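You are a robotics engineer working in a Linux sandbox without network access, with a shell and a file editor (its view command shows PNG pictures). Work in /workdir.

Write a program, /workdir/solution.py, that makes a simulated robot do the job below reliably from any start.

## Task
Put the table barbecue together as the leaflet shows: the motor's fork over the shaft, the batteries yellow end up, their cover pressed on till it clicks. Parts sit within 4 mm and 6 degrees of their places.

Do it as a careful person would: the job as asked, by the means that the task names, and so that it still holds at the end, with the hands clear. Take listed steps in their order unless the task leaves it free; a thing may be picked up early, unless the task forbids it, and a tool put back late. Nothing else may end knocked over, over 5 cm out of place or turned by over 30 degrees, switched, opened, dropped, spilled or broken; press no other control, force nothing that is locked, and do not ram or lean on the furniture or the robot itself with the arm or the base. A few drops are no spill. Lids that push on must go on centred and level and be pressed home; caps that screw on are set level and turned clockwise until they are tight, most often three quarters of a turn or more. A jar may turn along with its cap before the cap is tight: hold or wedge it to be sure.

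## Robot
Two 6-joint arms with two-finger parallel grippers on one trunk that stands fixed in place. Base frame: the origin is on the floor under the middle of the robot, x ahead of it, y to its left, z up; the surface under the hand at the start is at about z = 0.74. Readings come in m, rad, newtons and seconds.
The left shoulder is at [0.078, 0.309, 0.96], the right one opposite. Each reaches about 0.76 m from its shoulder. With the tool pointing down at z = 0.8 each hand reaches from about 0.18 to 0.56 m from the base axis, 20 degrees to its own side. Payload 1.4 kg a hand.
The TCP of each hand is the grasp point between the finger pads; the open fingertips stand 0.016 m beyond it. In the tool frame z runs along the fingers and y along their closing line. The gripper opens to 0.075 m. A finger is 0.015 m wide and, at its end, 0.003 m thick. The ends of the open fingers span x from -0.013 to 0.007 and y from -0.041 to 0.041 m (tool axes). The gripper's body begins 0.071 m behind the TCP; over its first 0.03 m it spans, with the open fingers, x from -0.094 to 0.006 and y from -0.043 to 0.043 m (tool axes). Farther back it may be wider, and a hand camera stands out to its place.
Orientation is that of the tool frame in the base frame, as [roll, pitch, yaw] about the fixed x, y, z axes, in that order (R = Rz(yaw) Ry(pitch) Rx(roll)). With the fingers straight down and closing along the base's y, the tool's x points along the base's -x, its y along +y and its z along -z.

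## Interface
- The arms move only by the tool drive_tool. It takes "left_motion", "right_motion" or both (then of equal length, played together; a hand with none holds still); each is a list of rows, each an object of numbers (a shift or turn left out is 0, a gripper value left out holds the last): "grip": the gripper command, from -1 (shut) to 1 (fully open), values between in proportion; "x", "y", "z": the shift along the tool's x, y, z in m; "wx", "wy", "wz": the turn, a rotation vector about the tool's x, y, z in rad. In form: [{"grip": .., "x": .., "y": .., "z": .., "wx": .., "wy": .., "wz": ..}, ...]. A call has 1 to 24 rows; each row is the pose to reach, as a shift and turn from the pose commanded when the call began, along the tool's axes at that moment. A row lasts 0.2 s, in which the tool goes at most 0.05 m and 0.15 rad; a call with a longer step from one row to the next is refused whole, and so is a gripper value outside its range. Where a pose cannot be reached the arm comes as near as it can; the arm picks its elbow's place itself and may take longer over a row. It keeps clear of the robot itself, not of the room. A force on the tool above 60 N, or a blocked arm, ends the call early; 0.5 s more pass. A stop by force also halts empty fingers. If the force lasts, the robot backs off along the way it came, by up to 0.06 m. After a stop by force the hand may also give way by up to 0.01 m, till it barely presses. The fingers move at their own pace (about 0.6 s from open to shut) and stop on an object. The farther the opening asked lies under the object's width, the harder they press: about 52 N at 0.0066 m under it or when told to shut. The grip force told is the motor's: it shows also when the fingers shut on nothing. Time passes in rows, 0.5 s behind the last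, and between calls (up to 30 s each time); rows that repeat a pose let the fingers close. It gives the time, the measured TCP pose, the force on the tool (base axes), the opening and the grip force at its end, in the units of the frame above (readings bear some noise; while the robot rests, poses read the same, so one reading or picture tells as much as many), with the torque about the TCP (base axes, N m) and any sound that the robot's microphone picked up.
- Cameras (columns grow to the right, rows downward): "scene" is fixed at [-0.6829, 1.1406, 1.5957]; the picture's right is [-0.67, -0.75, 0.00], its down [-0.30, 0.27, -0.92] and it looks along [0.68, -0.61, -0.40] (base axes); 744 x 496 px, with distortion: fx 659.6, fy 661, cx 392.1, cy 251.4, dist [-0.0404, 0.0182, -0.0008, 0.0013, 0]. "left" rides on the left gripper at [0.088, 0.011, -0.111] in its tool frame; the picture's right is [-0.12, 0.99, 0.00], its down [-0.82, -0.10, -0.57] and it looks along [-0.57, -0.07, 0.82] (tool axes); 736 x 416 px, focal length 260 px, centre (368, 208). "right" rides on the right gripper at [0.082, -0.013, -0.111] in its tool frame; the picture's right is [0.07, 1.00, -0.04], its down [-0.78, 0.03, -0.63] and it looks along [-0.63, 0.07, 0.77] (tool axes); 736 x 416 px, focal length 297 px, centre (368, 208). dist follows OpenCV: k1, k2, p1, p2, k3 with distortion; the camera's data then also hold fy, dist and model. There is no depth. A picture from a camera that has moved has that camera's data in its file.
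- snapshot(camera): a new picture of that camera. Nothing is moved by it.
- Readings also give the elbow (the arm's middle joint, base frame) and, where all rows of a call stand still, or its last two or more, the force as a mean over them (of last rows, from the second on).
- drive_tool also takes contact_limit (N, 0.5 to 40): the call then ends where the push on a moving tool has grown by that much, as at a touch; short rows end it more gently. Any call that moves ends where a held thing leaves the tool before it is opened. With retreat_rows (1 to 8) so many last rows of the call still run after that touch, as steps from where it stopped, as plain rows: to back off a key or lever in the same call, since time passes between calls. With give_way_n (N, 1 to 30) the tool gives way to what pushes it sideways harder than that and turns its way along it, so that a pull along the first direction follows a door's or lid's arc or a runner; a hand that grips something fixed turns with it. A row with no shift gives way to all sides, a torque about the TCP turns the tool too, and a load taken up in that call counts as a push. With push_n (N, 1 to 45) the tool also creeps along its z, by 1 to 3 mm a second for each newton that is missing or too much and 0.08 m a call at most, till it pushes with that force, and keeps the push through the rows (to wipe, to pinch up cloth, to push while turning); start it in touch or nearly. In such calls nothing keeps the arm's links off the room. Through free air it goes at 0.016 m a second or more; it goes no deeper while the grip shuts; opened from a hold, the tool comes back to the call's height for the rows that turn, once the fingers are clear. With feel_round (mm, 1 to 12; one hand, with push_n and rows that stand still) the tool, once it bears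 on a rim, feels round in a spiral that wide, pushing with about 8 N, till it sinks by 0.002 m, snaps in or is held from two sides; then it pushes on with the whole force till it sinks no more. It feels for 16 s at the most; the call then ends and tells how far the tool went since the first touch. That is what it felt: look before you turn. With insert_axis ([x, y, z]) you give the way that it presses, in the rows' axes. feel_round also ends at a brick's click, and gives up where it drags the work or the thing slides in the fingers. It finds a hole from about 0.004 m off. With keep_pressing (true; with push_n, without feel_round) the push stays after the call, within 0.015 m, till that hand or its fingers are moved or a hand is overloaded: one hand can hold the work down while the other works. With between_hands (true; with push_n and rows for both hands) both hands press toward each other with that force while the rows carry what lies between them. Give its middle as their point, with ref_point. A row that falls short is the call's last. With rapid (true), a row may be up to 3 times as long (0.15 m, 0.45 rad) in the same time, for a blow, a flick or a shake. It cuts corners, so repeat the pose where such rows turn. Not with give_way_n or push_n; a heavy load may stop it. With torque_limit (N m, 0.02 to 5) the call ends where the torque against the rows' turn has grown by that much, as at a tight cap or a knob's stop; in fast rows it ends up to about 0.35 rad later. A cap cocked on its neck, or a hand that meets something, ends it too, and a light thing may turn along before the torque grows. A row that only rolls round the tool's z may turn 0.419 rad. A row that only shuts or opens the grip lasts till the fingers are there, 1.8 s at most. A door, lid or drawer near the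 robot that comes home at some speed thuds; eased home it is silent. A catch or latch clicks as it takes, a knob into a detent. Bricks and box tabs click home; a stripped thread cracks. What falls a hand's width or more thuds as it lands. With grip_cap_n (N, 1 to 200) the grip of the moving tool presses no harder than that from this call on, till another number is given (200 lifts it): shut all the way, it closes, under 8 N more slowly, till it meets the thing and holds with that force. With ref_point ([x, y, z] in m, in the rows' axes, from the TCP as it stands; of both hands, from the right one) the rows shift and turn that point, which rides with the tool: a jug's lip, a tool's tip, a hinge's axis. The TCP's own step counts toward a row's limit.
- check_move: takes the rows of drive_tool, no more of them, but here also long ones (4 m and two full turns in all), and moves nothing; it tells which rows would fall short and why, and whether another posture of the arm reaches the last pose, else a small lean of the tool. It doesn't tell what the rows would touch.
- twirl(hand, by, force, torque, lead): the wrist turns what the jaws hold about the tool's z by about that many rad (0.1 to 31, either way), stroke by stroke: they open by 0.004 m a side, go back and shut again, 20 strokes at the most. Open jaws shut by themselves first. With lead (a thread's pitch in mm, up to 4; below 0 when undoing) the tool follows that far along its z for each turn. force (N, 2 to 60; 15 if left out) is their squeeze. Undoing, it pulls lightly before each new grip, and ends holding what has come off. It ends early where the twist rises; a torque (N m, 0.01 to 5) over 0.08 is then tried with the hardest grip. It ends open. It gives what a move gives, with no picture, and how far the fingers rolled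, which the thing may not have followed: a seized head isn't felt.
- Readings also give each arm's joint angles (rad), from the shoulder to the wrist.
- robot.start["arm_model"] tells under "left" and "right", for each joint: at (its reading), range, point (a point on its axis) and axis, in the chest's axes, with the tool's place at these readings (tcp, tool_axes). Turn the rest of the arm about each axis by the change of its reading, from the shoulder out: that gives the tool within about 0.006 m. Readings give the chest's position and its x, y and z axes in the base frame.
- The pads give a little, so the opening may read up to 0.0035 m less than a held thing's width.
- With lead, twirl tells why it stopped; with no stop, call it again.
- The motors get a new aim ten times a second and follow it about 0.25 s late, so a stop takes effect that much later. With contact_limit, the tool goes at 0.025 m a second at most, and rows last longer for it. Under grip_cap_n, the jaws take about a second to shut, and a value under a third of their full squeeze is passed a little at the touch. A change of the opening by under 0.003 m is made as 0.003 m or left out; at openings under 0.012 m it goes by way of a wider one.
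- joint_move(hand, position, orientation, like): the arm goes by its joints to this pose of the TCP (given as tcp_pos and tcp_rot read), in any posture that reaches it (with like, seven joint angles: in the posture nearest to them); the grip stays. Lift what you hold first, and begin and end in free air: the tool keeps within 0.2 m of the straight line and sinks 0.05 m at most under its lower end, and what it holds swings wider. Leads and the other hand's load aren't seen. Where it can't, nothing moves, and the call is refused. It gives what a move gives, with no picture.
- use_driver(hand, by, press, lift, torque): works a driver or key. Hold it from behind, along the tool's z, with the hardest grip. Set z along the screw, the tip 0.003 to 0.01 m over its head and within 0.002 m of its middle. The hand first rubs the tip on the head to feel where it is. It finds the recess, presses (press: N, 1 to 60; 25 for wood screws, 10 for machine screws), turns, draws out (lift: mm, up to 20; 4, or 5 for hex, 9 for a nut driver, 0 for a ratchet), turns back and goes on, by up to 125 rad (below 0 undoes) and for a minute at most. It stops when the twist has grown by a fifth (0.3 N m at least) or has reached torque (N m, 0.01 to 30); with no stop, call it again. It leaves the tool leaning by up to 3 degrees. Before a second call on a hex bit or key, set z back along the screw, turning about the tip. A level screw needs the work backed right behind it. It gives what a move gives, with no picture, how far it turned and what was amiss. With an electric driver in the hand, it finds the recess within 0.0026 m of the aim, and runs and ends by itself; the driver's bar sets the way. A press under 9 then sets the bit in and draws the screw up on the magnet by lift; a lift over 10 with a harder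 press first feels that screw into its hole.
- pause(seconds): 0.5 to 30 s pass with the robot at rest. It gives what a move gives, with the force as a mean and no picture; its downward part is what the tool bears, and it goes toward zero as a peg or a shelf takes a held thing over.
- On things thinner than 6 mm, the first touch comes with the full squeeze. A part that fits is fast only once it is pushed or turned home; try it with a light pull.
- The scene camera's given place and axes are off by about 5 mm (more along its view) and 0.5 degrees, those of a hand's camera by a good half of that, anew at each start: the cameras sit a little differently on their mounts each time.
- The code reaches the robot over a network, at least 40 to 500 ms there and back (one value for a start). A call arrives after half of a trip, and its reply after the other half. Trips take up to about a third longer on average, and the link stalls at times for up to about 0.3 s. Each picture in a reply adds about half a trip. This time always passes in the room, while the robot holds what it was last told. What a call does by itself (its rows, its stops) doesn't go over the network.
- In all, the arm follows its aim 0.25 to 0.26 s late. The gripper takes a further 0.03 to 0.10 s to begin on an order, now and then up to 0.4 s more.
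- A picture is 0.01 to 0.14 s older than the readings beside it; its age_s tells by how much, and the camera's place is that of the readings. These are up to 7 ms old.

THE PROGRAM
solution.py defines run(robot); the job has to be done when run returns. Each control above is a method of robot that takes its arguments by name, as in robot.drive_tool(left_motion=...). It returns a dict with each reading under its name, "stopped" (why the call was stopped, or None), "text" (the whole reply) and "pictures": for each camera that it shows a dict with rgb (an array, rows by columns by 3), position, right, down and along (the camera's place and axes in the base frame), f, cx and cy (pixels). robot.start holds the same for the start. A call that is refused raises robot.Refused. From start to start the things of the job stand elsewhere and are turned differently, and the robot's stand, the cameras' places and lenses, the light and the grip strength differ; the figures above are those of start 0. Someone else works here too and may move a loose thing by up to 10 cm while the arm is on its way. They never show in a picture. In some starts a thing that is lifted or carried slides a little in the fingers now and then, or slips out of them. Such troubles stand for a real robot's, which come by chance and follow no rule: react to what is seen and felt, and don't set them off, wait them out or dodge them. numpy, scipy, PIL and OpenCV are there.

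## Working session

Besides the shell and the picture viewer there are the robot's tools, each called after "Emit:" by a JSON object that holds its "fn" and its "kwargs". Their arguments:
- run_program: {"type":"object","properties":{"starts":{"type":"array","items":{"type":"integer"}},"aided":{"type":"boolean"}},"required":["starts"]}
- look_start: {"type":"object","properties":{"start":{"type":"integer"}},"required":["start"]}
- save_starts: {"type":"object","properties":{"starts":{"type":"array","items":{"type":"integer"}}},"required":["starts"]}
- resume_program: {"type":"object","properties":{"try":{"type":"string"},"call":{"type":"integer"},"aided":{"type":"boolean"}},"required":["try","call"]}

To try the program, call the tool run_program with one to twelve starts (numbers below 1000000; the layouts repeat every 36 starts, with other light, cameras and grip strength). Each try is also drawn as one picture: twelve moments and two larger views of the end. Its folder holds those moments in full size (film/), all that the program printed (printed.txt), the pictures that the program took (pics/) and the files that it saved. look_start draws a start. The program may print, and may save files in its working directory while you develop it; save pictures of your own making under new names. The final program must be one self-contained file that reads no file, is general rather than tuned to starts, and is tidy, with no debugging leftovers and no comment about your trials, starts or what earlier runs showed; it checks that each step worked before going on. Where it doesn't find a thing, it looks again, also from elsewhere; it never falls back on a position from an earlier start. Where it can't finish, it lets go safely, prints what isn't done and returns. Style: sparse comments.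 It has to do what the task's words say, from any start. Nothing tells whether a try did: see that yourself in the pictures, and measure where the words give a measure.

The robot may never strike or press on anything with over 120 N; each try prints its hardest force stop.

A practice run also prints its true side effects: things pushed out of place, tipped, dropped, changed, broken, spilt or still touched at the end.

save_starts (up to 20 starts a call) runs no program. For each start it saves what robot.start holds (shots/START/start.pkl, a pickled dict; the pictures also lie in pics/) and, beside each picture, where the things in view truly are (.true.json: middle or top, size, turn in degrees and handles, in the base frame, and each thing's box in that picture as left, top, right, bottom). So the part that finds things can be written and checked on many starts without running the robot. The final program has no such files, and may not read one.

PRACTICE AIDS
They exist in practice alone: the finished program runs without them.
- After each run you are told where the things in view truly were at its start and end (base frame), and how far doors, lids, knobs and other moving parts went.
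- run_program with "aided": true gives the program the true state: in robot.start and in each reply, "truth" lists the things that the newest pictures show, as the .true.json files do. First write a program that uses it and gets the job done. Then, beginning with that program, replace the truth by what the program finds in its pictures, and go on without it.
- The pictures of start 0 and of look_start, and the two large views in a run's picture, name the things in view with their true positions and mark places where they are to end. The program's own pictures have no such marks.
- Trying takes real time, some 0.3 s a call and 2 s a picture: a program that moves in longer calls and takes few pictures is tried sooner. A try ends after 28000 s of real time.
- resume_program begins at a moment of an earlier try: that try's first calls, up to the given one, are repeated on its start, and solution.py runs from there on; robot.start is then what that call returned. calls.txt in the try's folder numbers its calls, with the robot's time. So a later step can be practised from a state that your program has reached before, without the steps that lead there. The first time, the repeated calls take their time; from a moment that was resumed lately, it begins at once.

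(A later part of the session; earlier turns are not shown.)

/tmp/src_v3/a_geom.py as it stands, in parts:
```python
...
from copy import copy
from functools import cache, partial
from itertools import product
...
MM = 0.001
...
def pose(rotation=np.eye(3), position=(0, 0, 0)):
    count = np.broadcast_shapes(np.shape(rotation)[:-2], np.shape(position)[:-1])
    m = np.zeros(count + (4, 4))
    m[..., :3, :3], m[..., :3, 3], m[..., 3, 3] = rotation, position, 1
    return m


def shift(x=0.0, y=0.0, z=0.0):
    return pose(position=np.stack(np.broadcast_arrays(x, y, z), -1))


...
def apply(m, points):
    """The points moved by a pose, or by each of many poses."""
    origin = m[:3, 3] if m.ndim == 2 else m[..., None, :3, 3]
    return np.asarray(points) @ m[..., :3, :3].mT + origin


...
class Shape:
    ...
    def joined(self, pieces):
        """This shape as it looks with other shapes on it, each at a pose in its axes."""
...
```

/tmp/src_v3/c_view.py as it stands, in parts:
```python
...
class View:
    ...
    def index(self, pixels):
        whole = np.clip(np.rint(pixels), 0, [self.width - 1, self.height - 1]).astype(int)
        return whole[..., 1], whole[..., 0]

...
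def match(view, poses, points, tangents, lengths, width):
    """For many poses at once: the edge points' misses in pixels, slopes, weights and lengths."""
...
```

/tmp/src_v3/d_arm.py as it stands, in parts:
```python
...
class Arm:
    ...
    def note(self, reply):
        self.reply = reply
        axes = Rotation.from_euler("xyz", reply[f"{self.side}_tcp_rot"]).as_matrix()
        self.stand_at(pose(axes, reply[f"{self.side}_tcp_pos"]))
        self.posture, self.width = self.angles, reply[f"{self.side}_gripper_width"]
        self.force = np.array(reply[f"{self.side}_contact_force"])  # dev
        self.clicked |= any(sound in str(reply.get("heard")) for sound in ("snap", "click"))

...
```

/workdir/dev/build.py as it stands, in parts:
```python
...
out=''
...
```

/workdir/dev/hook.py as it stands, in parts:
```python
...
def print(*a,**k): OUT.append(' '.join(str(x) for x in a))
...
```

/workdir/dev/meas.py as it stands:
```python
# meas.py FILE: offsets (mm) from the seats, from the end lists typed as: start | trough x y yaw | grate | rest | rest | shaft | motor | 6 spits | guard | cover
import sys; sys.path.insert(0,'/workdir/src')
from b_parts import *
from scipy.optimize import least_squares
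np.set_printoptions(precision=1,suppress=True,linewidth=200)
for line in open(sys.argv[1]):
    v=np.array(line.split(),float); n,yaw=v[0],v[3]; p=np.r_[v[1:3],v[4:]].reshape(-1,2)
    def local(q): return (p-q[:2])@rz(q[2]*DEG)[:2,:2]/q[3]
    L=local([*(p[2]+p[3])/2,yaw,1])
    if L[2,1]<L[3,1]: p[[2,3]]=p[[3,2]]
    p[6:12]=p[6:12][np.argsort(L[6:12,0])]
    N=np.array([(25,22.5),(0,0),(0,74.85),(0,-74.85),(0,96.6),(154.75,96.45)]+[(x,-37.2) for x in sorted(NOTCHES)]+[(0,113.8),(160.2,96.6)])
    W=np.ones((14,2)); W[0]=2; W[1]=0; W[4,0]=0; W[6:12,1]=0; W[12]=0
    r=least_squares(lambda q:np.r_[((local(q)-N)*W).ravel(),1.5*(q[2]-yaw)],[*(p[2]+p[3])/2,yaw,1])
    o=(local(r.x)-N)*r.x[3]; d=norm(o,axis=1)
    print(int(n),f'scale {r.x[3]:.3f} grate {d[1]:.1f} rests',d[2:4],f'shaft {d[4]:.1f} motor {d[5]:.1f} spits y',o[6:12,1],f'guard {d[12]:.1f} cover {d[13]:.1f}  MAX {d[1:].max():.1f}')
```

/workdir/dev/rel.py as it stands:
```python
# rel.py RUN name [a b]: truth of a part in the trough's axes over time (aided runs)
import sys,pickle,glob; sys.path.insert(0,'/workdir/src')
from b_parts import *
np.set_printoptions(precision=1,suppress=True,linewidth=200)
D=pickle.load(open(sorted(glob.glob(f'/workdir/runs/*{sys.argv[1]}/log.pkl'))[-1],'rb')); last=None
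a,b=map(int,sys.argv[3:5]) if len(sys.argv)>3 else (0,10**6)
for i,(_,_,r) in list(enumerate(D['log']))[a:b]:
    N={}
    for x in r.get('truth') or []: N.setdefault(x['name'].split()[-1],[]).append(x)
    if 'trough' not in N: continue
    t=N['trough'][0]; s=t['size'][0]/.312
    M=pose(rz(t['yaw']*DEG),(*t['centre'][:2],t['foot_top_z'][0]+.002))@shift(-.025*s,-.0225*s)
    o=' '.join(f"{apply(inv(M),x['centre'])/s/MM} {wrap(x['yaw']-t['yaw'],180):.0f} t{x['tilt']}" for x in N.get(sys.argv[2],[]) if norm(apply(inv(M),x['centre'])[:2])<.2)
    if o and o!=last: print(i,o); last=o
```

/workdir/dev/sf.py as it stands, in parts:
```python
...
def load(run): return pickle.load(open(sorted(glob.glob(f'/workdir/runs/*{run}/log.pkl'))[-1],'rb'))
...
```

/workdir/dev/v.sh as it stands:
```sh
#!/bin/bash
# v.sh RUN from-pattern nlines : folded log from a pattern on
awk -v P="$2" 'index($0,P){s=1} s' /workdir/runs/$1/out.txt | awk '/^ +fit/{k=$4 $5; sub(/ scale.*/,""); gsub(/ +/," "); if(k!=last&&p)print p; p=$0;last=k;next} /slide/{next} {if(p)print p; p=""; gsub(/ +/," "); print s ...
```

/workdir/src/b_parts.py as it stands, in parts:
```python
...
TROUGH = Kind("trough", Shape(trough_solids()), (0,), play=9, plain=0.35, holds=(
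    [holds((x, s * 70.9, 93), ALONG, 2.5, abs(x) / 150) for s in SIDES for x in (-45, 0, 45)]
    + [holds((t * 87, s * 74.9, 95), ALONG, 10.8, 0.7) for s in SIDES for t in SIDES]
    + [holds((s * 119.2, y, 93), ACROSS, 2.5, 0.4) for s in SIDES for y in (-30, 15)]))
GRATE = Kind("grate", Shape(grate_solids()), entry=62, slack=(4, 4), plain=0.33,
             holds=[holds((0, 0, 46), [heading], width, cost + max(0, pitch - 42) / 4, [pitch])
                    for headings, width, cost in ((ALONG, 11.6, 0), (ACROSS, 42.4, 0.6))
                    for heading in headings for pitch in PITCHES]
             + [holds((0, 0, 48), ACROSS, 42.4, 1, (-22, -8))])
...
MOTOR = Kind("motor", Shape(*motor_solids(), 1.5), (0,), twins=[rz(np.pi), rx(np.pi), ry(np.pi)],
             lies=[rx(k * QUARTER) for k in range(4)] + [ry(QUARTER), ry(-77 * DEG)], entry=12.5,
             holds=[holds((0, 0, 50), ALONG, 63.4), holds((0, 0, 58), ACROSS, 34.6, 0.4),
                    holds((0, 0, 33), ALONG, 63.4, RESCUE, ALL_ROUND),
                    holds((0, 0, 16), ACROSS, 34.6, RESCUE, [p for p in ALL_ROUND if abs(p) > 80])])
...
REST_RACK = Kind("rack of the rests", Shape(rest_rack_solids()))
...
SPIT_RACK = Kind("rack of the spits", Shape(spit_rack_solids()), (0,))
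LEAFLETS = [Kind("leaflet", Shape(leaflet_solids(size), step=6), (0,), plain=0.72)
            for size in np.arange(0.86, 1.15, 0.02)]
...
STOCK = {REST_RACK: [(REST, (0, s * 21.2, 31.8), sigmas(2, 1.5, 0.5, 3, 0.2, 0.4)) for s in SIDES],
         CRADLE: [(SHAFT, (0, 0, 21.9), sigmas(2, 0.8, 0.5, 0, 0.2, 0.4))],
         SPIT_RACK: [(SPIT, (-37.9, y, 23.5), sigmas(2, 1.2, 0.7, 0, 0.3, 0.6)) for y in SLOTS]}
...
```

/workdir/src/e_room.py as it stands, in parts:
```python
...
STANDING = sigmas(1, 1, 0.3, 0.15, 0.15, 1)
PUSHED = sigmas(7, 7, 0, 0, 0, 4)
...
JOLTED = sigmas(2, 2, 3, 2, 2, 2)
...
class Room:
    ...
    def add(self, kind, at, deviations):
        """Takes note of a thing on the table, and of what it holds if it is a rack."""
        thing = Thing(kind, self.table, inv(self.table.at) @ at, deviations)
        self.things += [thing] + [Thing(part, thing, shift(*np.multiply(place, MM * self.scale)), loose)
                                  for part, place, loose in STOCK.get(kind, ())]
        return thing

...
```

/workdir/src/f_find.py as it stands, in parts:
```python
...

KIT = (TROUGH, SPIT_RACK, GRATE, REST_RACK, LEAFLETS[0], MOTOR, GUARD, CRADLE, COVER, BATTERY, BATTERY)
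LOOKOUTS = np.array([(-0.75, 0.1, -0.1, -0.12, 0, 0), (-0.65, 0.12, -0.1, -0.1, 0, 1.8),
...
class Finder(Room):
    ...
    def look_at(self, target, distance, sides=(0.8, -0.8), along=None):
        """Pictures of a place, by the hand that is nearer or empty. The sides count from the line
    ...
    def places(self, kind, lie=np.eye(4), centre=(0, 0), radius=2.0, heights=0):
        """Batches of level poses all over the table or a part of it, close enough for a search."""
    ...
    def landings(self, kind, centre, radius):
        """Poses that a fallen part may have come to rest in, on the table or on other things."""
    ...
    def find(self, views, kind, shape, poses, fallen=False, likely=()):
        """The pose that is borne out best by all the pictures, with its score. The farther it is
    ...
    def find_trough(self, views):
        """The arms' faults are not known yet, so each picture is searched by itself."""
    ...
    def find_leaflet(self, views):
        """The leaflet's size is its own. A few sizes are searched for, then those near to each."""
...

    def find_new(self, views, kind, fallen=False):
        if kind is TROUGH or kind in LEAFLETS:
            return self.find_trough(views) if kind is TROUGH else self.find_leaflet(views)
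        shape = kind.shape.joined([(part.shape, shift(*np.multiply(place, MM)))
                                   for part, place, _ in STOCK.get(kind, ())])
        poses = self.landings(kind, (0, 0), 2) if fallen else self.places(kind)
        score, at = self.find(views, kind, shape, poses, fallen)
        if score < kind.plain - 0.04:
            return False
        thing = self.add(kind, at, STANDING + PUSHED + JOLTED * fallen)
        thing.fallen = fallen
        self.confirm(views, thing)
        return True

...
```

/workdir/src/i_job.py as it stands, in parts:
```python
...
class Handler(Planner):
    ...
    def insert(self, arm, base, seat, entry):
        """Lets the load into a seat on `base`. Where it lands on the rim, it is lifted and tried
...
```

View /tmp/m.png

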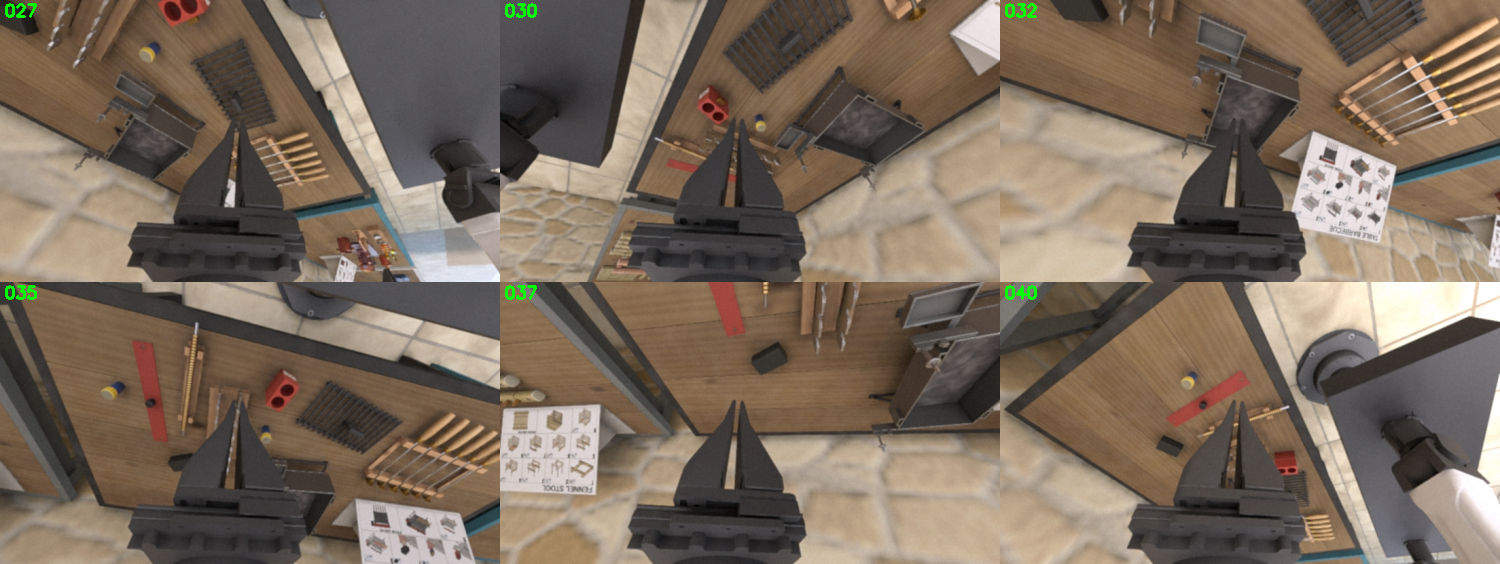

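```bash
cd /workdir; sed -i 's/r=least_squares(lambda q:np.r_\[((local(q)-N)\*W).ravel()/r=least_squares(lambda q:np.r_[np.nan_to_num((local(q)-N)*W).ravel()/; s/d\[1:\].max()/np.nanmax(d[1:])/' dev/meas.py; python dev/meas.py dev/ends48.txt; python - <<'E'
import glob,re,numpy as np
R={}
for f in sorted(glob.glob('/workdir/runs/*/out.txt')):
    run=f.split('/')[3]
    if int(run[:3])<27: continue
    for l in open(f):
        if l.startswith('STATE'): break
        m=re.match(r'  find (.*?) \[(.*?)\] \[(.*?)\]',l)
        if m and m[1]!='leaflet':
            v=np.array(m[3].split(),float); R.setdefault(m[1],[]).append((v[1],v[3] if len(v)>3 else 0,run[9:]))
for k,v in R.items(): print(k,len(v),'lowest',[(float(a),c) for a,b,c in sorted(v)[:6]],'runner-up',np.percentile([b for a,b,c in v],[50,95]).round(2))
E
grep -n "^REST_RACK\|^GUARD\|^COVER" -A1 src/b_parts.py | grep -o "^[0-9]*:[A-Z_]*\|plain=[0-9.]*" | tr '\n' ' '; python dev/build.py hook 'UNTIL=0' r9 r0
```

```text
322 scale 1.002 grate 0.5 rests [0.3 1.2] shaft 1.8 motor 0.4 spits y [ 1.   1.2  1.4  0.6 -0.2  2. ] guard 0.8 cover 0.6  MAX 2.0
323 scale 0.979 grate nan rests [0.1 1. ] shaft 0.2 motor 0.5 spits y [-1.3 -0.1  1.3  0.6  1.  -0.9] guard 0.3 cover 0.6  MAX 1.3
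325 scale 0.961 grate 0.6 rests [0.9 1. ] shaft 1.3 motor 0.0 spits y [-0.6 -0.2  0.2 -0.7 -1.1  0.9] guard 2.1 cover 0.3  MAX 2.1
326 scale 1.005 grate 0.8 rests [0.8 0.4] shaft 1.1 motor 0.4 spits y [ 0.5 -0.2 -0.4 -1.3 -1.1 -1.1] guard 0.8 cover 0.4  MAX 1.4
327 scale 1.007 grate 1.3 rests [0.7 1.1] shaft 2.4 motor 0.2 spits y [-0.6  1.8  1.2  0.6  0.8  0.3] guard 1.5 cover 0.3  MAX 2.4
328 scale 0.994 grate 1.5 rests [0.8 0.6] shaft 1.2 motor 0.3 spits y [ 0.8 -0.3 -0.6  1.2  1.5  0.5] guard 1.4 cover 0.7  MAX 1.6
329 scale 0.976 grate 0.5 rests [0.5 0.6] shaft 0.2 motor 0.4 spits y [-0.6 -0.3  0.8 -0.3 -0.  -0.5] guard 1.0 cover 0.4  MAX 1.0
rack of the spits 91 lowest [(0.47, '157'), (0.47, '157'), (0.52, '165'), (0.53, '171'), (0.54, '212'), (0.55, '176')] runner-up [0.58 0.63]
grate 91 lowest [(0.38, '29'), (0.38, '29'), (0.4, '165'), (0.42, '168'), (0.42, '157'), (0.43, '20')] runner-up [0.41 0.53]
rack of the rests 91 lowest [(0.37, '159'), (0.38, '0'), (0.4, '157'), (0.4, '319'), (0.4, '31'), (0.41, '191')] runner-up [0.43 0.51]
motor 91 lowest [(0.59, '150'), (0.62, '165'), (0.63, '7'), (0.63, '159'), (0.63, '157'), (0.64, '20')] runner-up [0.67 0.72]
cog guard 91 lowest [(0.7, '212'), (0.71, '21'), (0.71, '154'), (0.71, '190'), (0.72, '32'), (0.72, '159')] runner-up [0.72 0.79]
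cradle of the shaft 91 lowest [(0.41, '158'), (0.42, '150'), (0.43, '223'), (0.43, '7'), (0.44, '145'), (0.44, '21')] runner-up [0.47 0.58]
battery cover 91 lowest [(0.52, '157'), (0.54, '184'), (0.54, '171'), (0.55, '157'), (0.55, '159'), (0.56, '173')] runner-up [0.44 0.66]
battery 183 lowest [(0.36, '191'), (0.43, '191'), (0.46, '159'), (0.46, '155'), (0.53, '195'), (0.54, '144')] runner-up [0.55 0.67]
210:COVER 221:GUARD 223:REST_RACK 2830 lines
```

Emit:
{"fn": "run_program", "kwargs": {"starts": [324], "aided": true}}

```text
start 324: the program ran to its end; ended at 225 s after 88 calls; force stops 0; side effects: none; picture: runs/049_start324/film.png
truly, at the start (base frame, m): barbecue trough middle [0.64, -0.092, 0.82], turned -173.0 degrees; charcoal grate middle [0.388, -0.016, 0.767], turned -106.0 degrees; notched spit rest middle [0.466, -0.328, 0.776], turned 1.0 degrees; notched spit rest middle [0.465, -0.287, 0.776], turned 1.0 degrees; brass worm shaft middle [0.378, -0.399, 0.761], turned -6.0 degrees; red spit motor middle [0.331, -0.204, 0.772], turned -109.0 degrees; blue battery middle [0.459, -0.206, 0.763], turned -28.0 degrees; blue battery middle [0.414, -0.559, 0.763], turned 86.0 degrees; cogged spit middle [0.473, 0.387, 0.763], turned -99.0 degrees; cogged spit middle [0.466, 0.343, 0.763], turned -99.0 degrees; cogged spit middle [0.46, 0.297, 0.763], turned -99.0 degrees; cogged spit middle [0.453, 0.253, 0.763], turned -99.0 degrees; cogged spit middle [0.446, 0.207, 0.763], turned -99.0 degrees; cogged spit middle [0.439, 0.163, 0.763], turned -99.0 degrees; red cog guard middle [0.435, -0.487, 0.752], turned 4.0 degrees; battery cover middle [0.626, -0.415, 0.754], turned 26.0 degrees
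truly, at the end (base frame, m): barbecue trough middle [0.64, -0.092, 0.82], turned -173.0 degrees; charcoal grate middle [0.388, -0.016, 0.767], turned -106.0 degrees; notched spit rest middle [0.466, -0.328, 0.776], turned 1.0 degrees; notched spit rest middle [0.465, -0.287, 0.776], turned 1.0 degrees; brass worm shaft middle [0.378, -0.399, 0.761], turned -6.0 degrees; red spit motor middle [0.331, -0.204, 0.772], turned -109.0 degrees; blue battery middle [0.459, -0.206, 0.763], turned -28.0 degrees; blue battery middle [0.414, -0.559, 0.763], turned 86.0 degrees; cogged spit middle [0.473, 0.387, 0.763], turned -99.0 degrees; cogged spit middle [0.466, 0.343, 0.763], turned -99.0 degrees; cogged spit middle [0.46, 0.297, 0.763], turned -99.0 degrees; cogged spit middle [0.453, 0.253, 0.763], turned -99.0 degrees; cogged spit middle [0.446, 0.207, 0.763], turned -99.0 degrees; cogged spit middle [0.439, 0.163, 0.763], turned -99.0 degrees; red cog guard middle [0.435, -0.487, 0.752], turned 4.0 degrees; battery cover middle [0.626, -0.415, 0.754], turned 26.0 degrees
again:rack of the rests Not done: grate, spit rest, spit rest, worm shaft, motor, battery, battery, battery cover, spit, spit, spit, spit, spit, spit, cog guard, the cover's click. 212s
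```

```bash
cd /workdir; grep '  find ' runs/049_start324/out.txt | cut -c1-130; python - <<'E'
import sys; sys.path.insert(0,'dev'); from ed import sub
sub('src/f_find.py','KIT = (TROUGH, SPIT_RACK, GRATE, REST_RACK, LEAFLETS[0], MOTOR','KIT = (TROUGH, SPIT_RACK, GRATE, LEAFLETS[0], REST_RACK, MOTOR',
('    def find_new(','        thing = self.add(kind, at, STANDING + PUSHED + JOLTED * fallen)'),'''    def look_closer(self, kind, at):
        """Pictures of a place from three sides, from higher up than all that is still to be found."""
        self.unknown = max(one.shape.high[2] for one in KIT[KIT.index(kind):])
        views = []
        for side in (-1.1, 0, 1.1):
            with suppress(Trouble):
                views += self.look_at(apply(at, kind.shape.middle), 0.26, [side])
        self.unknown = 0.0
        return views

    def find_new(self, views, kind, fallen=False):
        """Tells whether a thing of a kind was found. In doubt it looks closer at the likeliest place."""
        def best(views):
            poses = self.landings(kind, (0, 0), 2) if fallen else self.places(kind)
            return self.find(views, kind, shape, poses, fallen)

        if kind is TROUGH or kind in LEAFLETS:
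            return self.find_trough(views) if kind is TROUGH else self.find_leaflet(views)
        shape = kind.shape.joined([(part.shape, shift(*np.multiply(place, MM)))
                                   for part, place, _ in STOCK.get(kind, ())])
        score, at = best(views)
        if score < kind.plain + 0.04:
            note(f'closer:{kind.name}{score:.2f}')  # dev
            views = views + self.look_closer(kind, at)
            score, at = best(views)
        if score < kind.plain - 0.04:
            return False
''')
E
grep -n "^import\|^from" src/a_geom.py; sed -i 's/^from functools import/from contextlib import suppress\nfrom functools import/' src/a_geom.py; sed -n '/        if score < kind.plain - 0.04/,/def survey/p' src/f_find.py; grep -n "def drive" -A22 src/d_arm.py | head -50; python -c "
import sys; sys.path.insert(0,'src')
from f_find import *
print([(k.name,round(k.shape.high[2],3)) for k in KIT])"; python dev/build.py hook 'UNTIL=3' r9 r0
```

```text
  find rack of the spits [499.75 267.85 739.01] [0.77 0.56 0.69 0.56 0.66 0.51 0.6  0.44] []
  find grate [395.41 -17.71 741.2 ] [0.59 0.4  0.51 0.38 0.4  0.3  0.4  0.27] []
  find rack of the rests [ 469.81 -310.54  741.65] [0.48 0.34 0.46 0.33 0.38 0.28 0.38 0.28] []
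  find rack of the rests [ 468.35 -312.56  741.65] [0.56 0.35 0.56 0.35 0.42 0.27 0.41 0.28] []
  find rack of the rests [ 468.83 -311.5   741.65] [0.57 0.35 0.52 0.31 0.45 0.3  0.44 0.3 ] []
6:from copy import copy
7:from functools import cache, partial
8:from itertools import product
10:import cv2
11:import numpy as np
12:from numpy.linalg import inv, norm
13:from scipy.linalg import block_diag
14:from scipy.sparse import csr_matrix
15:from scipy.sparse.csgraph import dijkstra
16:from scipy.spatial import ConvexHull
17:from scipy.spatial.transform import Rotation
        if score < kind.plain - 0.04:
            return False
        thing = self.add(kind, at, STANDING + PUSHED + JOLTED * fallen)
        thing.fallen = fallen
        self.confirm(views, thing)
        return True

    def survey(self):
285:    def drive(self, readings, opening=None):
286-        """Runs through poses, one a row."""
287-        for first in range(0, len(readings), 24):
288-            goals = np.asarray(readings[first:first + 24])
289-            rows = [dict(zip(("x", "y", "z", "wx", "wy", "wz"), row))
290-                    for row in twist_between(np.eye(4), inv(self.command) @ goals).tolist()]
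291-            if opening is not None:
292-                rows[0]["grip"] = float(np.clip(2 * opening / WIDEST - 1, -1, 1))
293-            self.note(self.robot.drive_tool(**{f"{self.side}_motion": rows}))
294-            self.command = goals[-1]
295-            stopped = self.reply["stopped"] or "out of reach" in self.reply["text"]
296-            if stopped:
297-                self.command, self.in_step = self.reading, False
298-            if self.held and self.width < 0.4 * self.held_width:
299-                raise Lost(self.held)
300-            if stopped:
301-                raise Trouble(f"the {self.side} arm was stopped")
302-
303-    def move(self, tool, step=0.012):
304-        """Goes straight to a true pose, and notes by how much it has missed it."""
305-        self.aim, wanted = tool, self.reading_for(tool)
306-        way = twist_between(self.command, nudged(wanted, -self.droop))
307-        count = int(max(norm(way[:3]) / step, norm(way[3:]) / 0.08)) + 1
[('trough', np.float64(0.165)), ('rack of the spits', np.float64(0.026)), ('grate', np.float64(0.054)), ('leaflet', np.float64(0.224)), ('rack of the rests', np.float64(0.022)), ('motor', np.float64(0.065)), ('cog guard', np.float64(0.025)), ('cradle of the shaft', np.float64(0.022)), ('battery cover', np.float64(0.029)), ('battery', np.float64(0.046)), ('battery', np.float64(0.046))]
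2849 lines
```

Emit:
{"fn": "run_program", "kwargs": {"starts": [324,159], "aided": true}}

```text
start 324: the program ran to its end; ended at 1228 s after 538 calls; force stops 0; side effects: none; picture: runs/050_start324/film.png
truly, at the start (base frame, m): barbecue trough middle [0.64, -0.092, 0.82], turned -173.0 degrees; charcoal grate middle [0.388, -0.016, 0.767], turned -106.0 degrees; notched spit rest middle [0.466, -0.328, 0.776], turned 1.0 degrees; notched spit rest middle [0.465, -0.287, 0.776], turned 1.0 degrees; brass worm shaft middle [0.378, -0.399, 0.761], turned -6.0 degrees; red spit motor middle [0.331, -0.204, 0.772], turned -109.0 degrees; blue battery middle [0.459, -0.206, 0.763], turned -28.0 degrees; blue battery middle [0.414, -0.559, 0.763], turned 86.0 degrees; cogged spit middle [0.473, 0.387, 0.763], turned -99.0 degrees; cogged spit middle [0.466, 0.343, 0.763], turned -99.0 degrees; cogged spit middle [0.46, 0.297, 0.763], turned -99.0 degrees; cogged spit middle [0.453, 0.253, 0.763], turned -99.0 degrees; cogged spit middle [0.446, 0.207, 0.763], turned -99.0 degrees; cogged spit middle [0.439, 0.163, 0.763], turned -99.0 degrees; red cog guard middle [0.435, -0.487, 0.752], turned 4.0 degrees; battery cover middle [0.626, -0.415, 0.754], turned 26.0 degrees
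truly, at the end (base frame, m): barbecue trough middle [0.456, -0.037, 0.82], turned -173.0 degrees; charcoal grate middle [0.477, -0.011, 0.814], turned -173.0 degrees; notched spit rest middle [0.473, 0.071, 0.817], turned -7.0 degrees; notched spit rest middle [0.488, -0.084, 0.853], turned 7.0 degrees; brass worm shaft middle [0.378, -0.399, 0.761], turned -6.0 degrees; red spit motor middle [0.331, -0.204, 0.772], turned -109.0 degrees; blue battery middle [0.459, -0.206, 0.763], turned -28.0 degrees; blue battery middle [0.414, -0.559, 0.763], turned 86.0 degrees; cogged spit middle [0.473, 0.387, 0.763], turned -99.0 degrees; cogged spit middle [0.466, 0.343, 0.763], turned -99.0 degrees; cogged spit middle [0.46, 0.297, 0.763], turned -99.0 degrees; cogged spit middle [0.453, 0.253, 0.763], turned -99.0 degrees; cogged spit middle [0.446, 0.207, 0.763], turned -99.0 degrees; cogged spit middle [0.439, 0.163, 0.763], turned -99.0 degrees; red cog guard middle [0.435, -0.487, 0.752], turned 4.0 degrees; battery cover middle [0.626, -0.415, 0.754], turned 26.0 degrees
closer:rack of the rests0.34 closer:cradle of the shaft0.43 drag:r8/8>-119 grate:r17@40 slid3 drag:r9/9>-175 stray0:4.2 grate:r16@30 c rest:r37@20 x x slid18 rest:r39@40 slid6 x x x x x x slid-2 x x slid-0 x x x x x x x x [spit rest does not go into its seat #321] back slid12 rest:r60@30 slid7 x x slid17 slid-23 x x slid2 x slid18 ? ? [spit rest LOST #424] found[  -1 -392  -75    1    0   -5] rest:r39@40 [spit rest has moved #471] rest:r39@40 [spit rest was not gripped well #479] [no hand can bring the spit rest to its seat #484] [no hand can bring the spit rest to its seat #488] rest:r17@40 [spit rest LOST #498] found[ -11   -4    2 -113    2   -7] [no hand can bring the spit rest to its seat #518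] [no hand can bring the spit rest to its seat #522] [no hand can bring the spit rest to its seat #526] [no hand can bring the spit rest to its seat #530] [no hand can bring the spit rest to it 1637s

start 159: the program ran to its end; ended at 467 s after 243 calls; force stops 0; side effects: none; picture: runs/050_start159/film.png
truly, at the start (base frame, m): barbecue trough middle [0.529, -0.114, 0.82], turned -94.0 degrees; charcoal grate middle [0.32, -0.066, 0.764], turned -95.0 degrees; notched spit rest middle [0.331, -0.376, 0.773], turned -9.0 degrees; notched spit rest middle [0.338, -0.333, 0.773], turned -9.0 degrees; brass worm shaft middle [0.366, -0.45, 0.758], turned 179.0 degrees; red spit motor middle [0.306, -0.248, 0.769], turned 40.0 degrees; blue battery middle [0.664, -0.521, 0.76], turned -150.0 degrees; blue battery middle [0.53, -0.392, 0.76], turned 14.0 degrees; cogged spit middle [0.479, 0.346, 0.76], turned -91.0 degrees; cogged spit middle [0.478, 0.299, 0.76], turned -91.0 degrees; cogged spit middle [0.477, 0.25, 0.76], turned -91.0 degrees; cogged spit middle [0.476, 0.204, 0.76], turned -91.0 degrees; cogged spit middle [0.476, 0.156, 0.76], turned -91.0 degrees; cogged spit middle [0.475, 0.108, 0.76], turned -91.0 degrees; red cog guard middle [0.355, -0.568, 0.749], turned -154.0 degrees; battery cover middle [0.718, -0.325, 0.751], turned -15.0 degrees
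truly, at the end (base frame, m): barbecue trough middle [0.391, -0.072, 0.82], turned -176.0 degrees; charcoal grate middle [0.415, -0.047, 0.814], turned -176.0 degrees; notched spit rest middle [0.421, -0.123, 0.854], turned 4.0 degrees; notched spit rest middle [0.411, 0.03, 0.854], turned 4.0 degrees; brass worm shaft middle [0.366, -0.45, 0.758], turned 179.0 degrees; red spit motor middle [0.306, -0.248, 0.769], turned 40.0 degrees; blue battery middle [0.664, -0.521, 0.76], turned -150.0 degrees; blue battery middle [0.53, -0.392, 0.76], turned 14.0 degrees; cogged spit middle [0.479, 0.346, 0.76], turned -91.0 degrees; cogged spit middle [0.478, 0.299, 0.76], turned -91.0 degrees; cogged spit middle [0.477, 0.25, 0.76], turned -91.0 degrees; cogged spit middle [0.476, 0.204, 0.76], turned -91.0 degrees; cogged spit middle [0.476, 0.156, 0.76], turned -91.0 degrees; cogged spit middle [0.475, 0.108, 0.76], turned -91.0 degrees; red cog guard middle [0.355, -0.568, 0.749], turned -154.0 degrees; battery cover middle [0.718, -0.325, 0.751], turned -15.0 degrees
closer:rack of the rests0.38 grate:r16@30 c drag:r16/16>-174 stray0:3.6 grate:r14@10 rest:r36@10 rest:r37@20 [spit rest LOST #195] found[-4  4 32 -3  1  1] rest:r58@10 Not done: worm shaft, motor, battery, battery, battery cover, spit, spit, spit, spit, spit, spit, cog guard, the cover's click. 589s
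```

```bash
cd /workdir; grep '  find rack of the r\|  find cradle' runs/050_start324/out.txt runs/050_start159/out.txt | cut -c10-125; W=100 X='down\|STATE' dev/v.sh 050_start324 'NOTE rest:r37' 200 | sed 's/ miss.*//' | grep -v 'grate\|end ' | head -62; python dev/rel.py 050_start324 rest 170 262 | awk 'NR%2' | cut -c1-75
```

```text
start324/out.txt:  find rack of the rests [ 469.45 -311.96  741.6 ] [0.48 0.34 0.47 0.34 0.39 0.29 0.38 0.28] []
start324/out.txt:  find rack of the rests [ 471.06 -312.55  741.49] [0.56 0.36 0.54 0.35 0.44 0.32 0.44 0.31] []
start324/out.txt:  find cradle of the shaft [ 380.99 -401.08  742.03] [0.58 0.43 0.56 0.42 0.44 0.31 0.43 0.31] []
start324/out.txt:  find cradle of the shaft [ 384.24 -400.95  742.03] [0.66 0.44 0.64 0.44 0.45 0.32 0.43 0.3 ] []
start159/out.txt:  find rack of the rests [ 322.74 -355.44  736.76] [0.53 0.38 0.5  0.38 0.43 0.34 0.42 0.34] []
start159/out.txt:  find rack of the rests [ 326.27 -352.7   736.89] [0.6  0.4  0.57 0.4  0.48 0.35 0.48 0.34] []
start159/out.txt:  find cradle of the shaft [ 357.12 -448.7   737.02] [0.57 0.45 0.56 0.45 0.41 0.3  0.33 0.19] []
NOTE rest:r37@20 168
 fit 1123 pic 169 rack of the rests 0.78/600 d [ 0.6 0.6 0.2 -0.1 -0. 0.1]
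 fit 1125 pic 169 spit rest 0.60/928 d [-0.7 4.1 -0.1 1.6 0. 0.1]
 fit 1127 pic 172 rack of the rests 0.80/735 d [-0.2 -0.4 -0.4 0. -0. -0.1]
 fit 1129 pic 172 spit rest 0.58/1034 d [-0.1 0.9 -0.5 1.1 0. -0. ]
 width 0.0032
 offset [ 0.84 0.45 0.47 -0.16 -0.12 0.28]
 fit 1130 pic 175 spit rest 0.60/616 d [ 0.2 0.5 -0.2 0.9 0. 0.1]
 fit 1166 pic 177 spit rest 0.70/619 d [-0.1 -0.2 -0. -0.2 0.1 0.3]
 fit 1168 pic 180 trough 0.61/1349 d [ 0.1 -0.7 -0.1 -0. 0.1 -0. ]
 fit 1223 pic 180 spit rest 0.65/627 d [-1.6 -0.3 0.5 0.2 -0. -0.2]
 over [-0. -0.] [ 0.17 0.69 37.75 0.16 -0.03 -0.14]
 fit 1225 pic 182 trough 0.63/1334 d [ 0.1 -0.7 0. -0. 0.1 -0. ]
 fit 1261 pic 182 spit rest 0.67/628 d [-1.5 -0.2 1. 0.2 0.3 -0.1]
 over [-0. -0.] [ 0.5 0.32 32.93 0.02 0.01 -0.19]
 over [-0. -0.] [ 0.06 0.1 29.42 0.02 0.01 -0.19]
NOTE x 192
 over [-0.4 -0.8] [-0.54 -0.48 34.19 0.03 -0.02 -0.08]
 over [-0.4 -0.8] [-0.71 -0.1 29.09 0.03 -0.02 -0.2 ]
NOTE x 202
 fit 1263 pic 203 trough 0.64/1332 d [ 1.2 -0.4 0.1 -0.1 0.1 0.1]
 fit 1299 pic 203 spit rest 0.68/625 d [-0.8 -0.2 0.7 0.1 0.3 -0.1]
 over [ 0.8 -0.8] [ 0.39 0.17 33.73 0.04 -0.11 -0.25]
 over [ 0.8 -0.8] [ 0.33 -0.19 29.52 0.05 -0.12 0.04]
 fit 1301 pic 213 trough 0.62/1125 d [-0.4 0.6 -0.9 -0. 0.2 0.3]
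 fit 1354 pic 213 spit rest 0.53/611 d [ 0. 0. 0.3 -0.1 0.4 -0. ]
NOTE slid18 214
 fit 1356 pic 213 spit rest 0.58/621 d [-0.5 -0.1 0.7 0. 0.4 -0.1]
 lowered [ 0.3 -0.9 -13.3 -0.1 0.1 -0.1]
 fit 1358 pic 218 trough 0.58/2662 d [-0.4 1.1 0.4 0.1 0.1 0.3]
 fit 1364 pic 218 spit rest 0.59/916 d [0.1 0.2 0.2 0.2 0. 0.1]
 cost 1.0 0.2
NOTE rest:r39@40 219
 fit 1366 pic 220 rack of the rests 0.82/979 d [ 1.2 4.7 0.5 -0. -0.1 0. ]
 fit 1368 pic 220 spit rest 0.43/831 d [-1.1 -3.3 0. 0.4 -0. 0.2]
 fit 1370 pic 223 rack of the rests 0.86/973 d [-0.1 1.7 -0.4 -0.1 -0. -0. ]
 fit 1372 pic 223 spit rest 0.37/1094 d [-1.6 -0.1 -0.2 0.5 -0.1 0.1]
 width 0.0032
 offset [ 2.82 -0.44 -0.14 -0.01 0.5 -0.06]
 fit 1373 pic 226 spit rest 0.74/814 d [-4.5 -0.4 1.8 0.5 0.5 0.4]
 fit 1409 pic 228 spit rest 0.65/870 d [-0.8 -0.2 0.1 0.1 0.2 -0. ]
 fit 1411 pic 232 trough 0.50/1974 d [ 2.6 -2.1 -0.7 -0.1 0. -0.5]
 fit 1445 pic 232 spit rest 0.35/814 d [ 0.2 -0.7 0.1 0.2 0.1 -0.4]
NOTE slid6 233
 fit 1447 pic 232 spit rest 0.44/895 d [-2. 0. -1.2 -0.3 3.2 0.1]
 over [-0. -0.] [ 0.74 0.3 35.27 0.08 -0.79 0.09]
 fit 1449 pic 234 trough 0.52/1961 d [-0.2 1.1 0.2 -0.1 -0. 0. ]
 fit 1485 pic 234 spit rest 0.60/918 d [-0.4 0.4 -0.8 0.1 0.6 0.2]
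 over [-0. -0.] [ 0.5 -0.24 33.47 0.12 -0.09 0.02]
 over [-0. -0.] [ 0.22 -0.81 30.95 0.09 0.09 -0.06]
NOTE x 239
 over [-0. 0.4] [ 0.29 -0.19 33.87 -0.06 0.35 0.32]
 over [-0. 0.4] [-0.25 0.71 29.98 -0.06 0.36 0.09]
NOTE x 244
 fit 1487 pic 245 trough 0.52/1930 d [ 0.3 -0.4 -0.2 -0.2 0. -0. ]
 fit 1523 pic 245 spit rest 0.51/904 d [-1.2 -0.4 0.2 -0.3 1. -0. ]
 over [0.8 0.4] [ 1.3 0.57 33.45 0.12 0.19 -0.06]
 over [0.8 0.4] [ 1. 0.08 31.72 0.04 0.25 0.02]
NOTE x 250
 over [-0.8 -0.4] [-1.2 -0.63 35.27 0.05 0.24 0.02]
 over [-0.8 -0.4] [-1.6 0.02 29.08 0.14 0.24 -0.12]
NOTE x 255
179 [  2.6  73.4 155.5] 0 t1
183 [  0.7  74.6 143.3] -1 t1
185 [ -0.3  74.8 135.2] -1 t1
187 [ -0.3  74.8 127. ] -1 t1
189 [ -0.3  74.8 118.9] -1 t1
191 [ -1.3  74.9 114.8] -1 t1
193 [ -1.5  73.9 144.3] -1 t1
195 [ -1.5  73.9 135.2] -1 t1
197 [ -1.3  74.9 126. ] -1 t1
199 [ -0.3  74.8 116.9] -1 t1
201 [ -0.4  73.7 114.8] -1 t1
204 [ -0.3  74.8 144.3] -1 t1
206 [  0.7  74.6 135.2] 0 t1
208 [  0.7  74.6 127. ] 0 t1
210 [ -0.3  74.8 118.9] 0 t1
212 [ -1.5  73.9 114.8] 0 t1
230 [ -2.4 -75.5 163.6] 0 t2 [ -1.5  73.9 114.8] 0 t0
233 [ -9.2 -72.6 153.5] -1 t2 [ -1.5  73.9 114.8] 0 t0
236 [-10.5 -74.5 151.4] -1 t3 [ -1.5  73.9 114.8] 0 t0
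238 [-10.7 -76.5 146.3] 0 t3 [ -1.5  73.9 114.8] 0 t0
240 [ -9.5 -74.6 153.5] 0 t3 [ -1.5  73.9 114.8] 0 t0
242 [ -8.4 -74.8 145.3] 0 t3 [ -1.5  73.9 114.8] 0 t0
244 [ -9.5 -74.6 157.5] -1 t3 [ -1.5  73.9 114.8] 0 t0
247 [ -9.5 -74.6 151.4] -1 t3 [ -1.5  73.9 114.8] 0 t0
249 [-10.6 -75.5 146.3] -1 t3 [ -1.5  73.9 114.8] 0 t0
251 [-10.6 -75.5 154.5] -1 t3 [ -1.5  73.9 114.8] 0 t0
253 [-10.6 -75.5 146.3] -1 t3 [ -1.5  73.9 114.8] 0 t0
255 [-10.6 -75.5 155.5] -1 t2 [ -1.5  73.9 114.8] 0 t0
258 [-10.7 -76.5 151.4] -1 t3 [ -1.5  73.9 114.8] 0 t0
261 [-11.8 -77.4 157.5] -1 t3 [ -1.5  73.9 114.8] 0 t0
```

```bash
cd /workdir; C=400,400 python dev/sf.py 050_start324 4 1.6 f1372 f1373 f1409 f1485 f1129 f1130 f1261 f1356; python - <<'E'
import pickle,sys; sys.path.insert(0,'/workdir/src')
from d_arm import *
np.set_printoptions(precision=1,suppress=True)
log=pickle.load(open('/workdir/runs/050_start324/log.pkl','rb'))['log']
for i in list(range(173,184))+list(range(224,237)):
    r=log[i][2]
    if 'right_tcp_pos' not in r or log[i][0]=='snapshot': continue
    T=pose(Rotation.from_euler('xyz',r['right_tcp_rot']).as_matrix(),r['right_tcp_pos'])
    c=min([x for x in r['truth'] if 'rest' in x['name']],key=lambda x:norm(T[:3,3]-x['centre']))
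    print(i,apply(inv(T),c['centre'])*1000,c['tilt'],'up',T[2,:3],end=' | ')
E
```

```text
173 [ 6.  -3.  20.1] 3 up [-0.3  0.1 -0.9] | 174 [ 6.8 -0.5 19.6] 2 up [-0.3  0.1 -0.9] | 176 [ 7.3 -1.4 20.5] 2 up [-0.3  0.1 -0.9] | 178 [ 7.3  0.3 20.3] 2 up [-0.3  0.1 -0.9] | 179 [ 8.1 -0.8 26.8] 1 up [-0.3  0.  -0.9] | 181 [ 8.3 -0.  26.5] 1 up [-0.3  0.  -0.9] | 183 [ 8.5 -0.  26.5] 1 up [-0.3  0.  -0.9] | 224 [12.   1.1 18.4] 10 up [-0.7  0.  -0.8] | 225 [13.  -0.1 17.4] 0 up [-0.7  0.  -0.8] | 227 [14.4 -1.2 18.4] 2 up [-0.6  0.  -0.8] | 229 [13.2  0.1 17.9] 1 up [-0.6  0.  -0.8] | 230 [14.8  0.2 20.3] 2 up [-0.6  0.  -0.8] | 231 [14.1 -0.1 20.4] 2 up [-0.6  0.  -0.8] | 233 [14.  -2.4 20.6] 2 up [-0.7  0.  -0.7] | 235 [13.2 -1.8 19.7] 3 up [-0.7  0.  -0.7] | 236 [12.3 -2.5 19.9] 3 up [-0.7  0.  -0.7] | 
```

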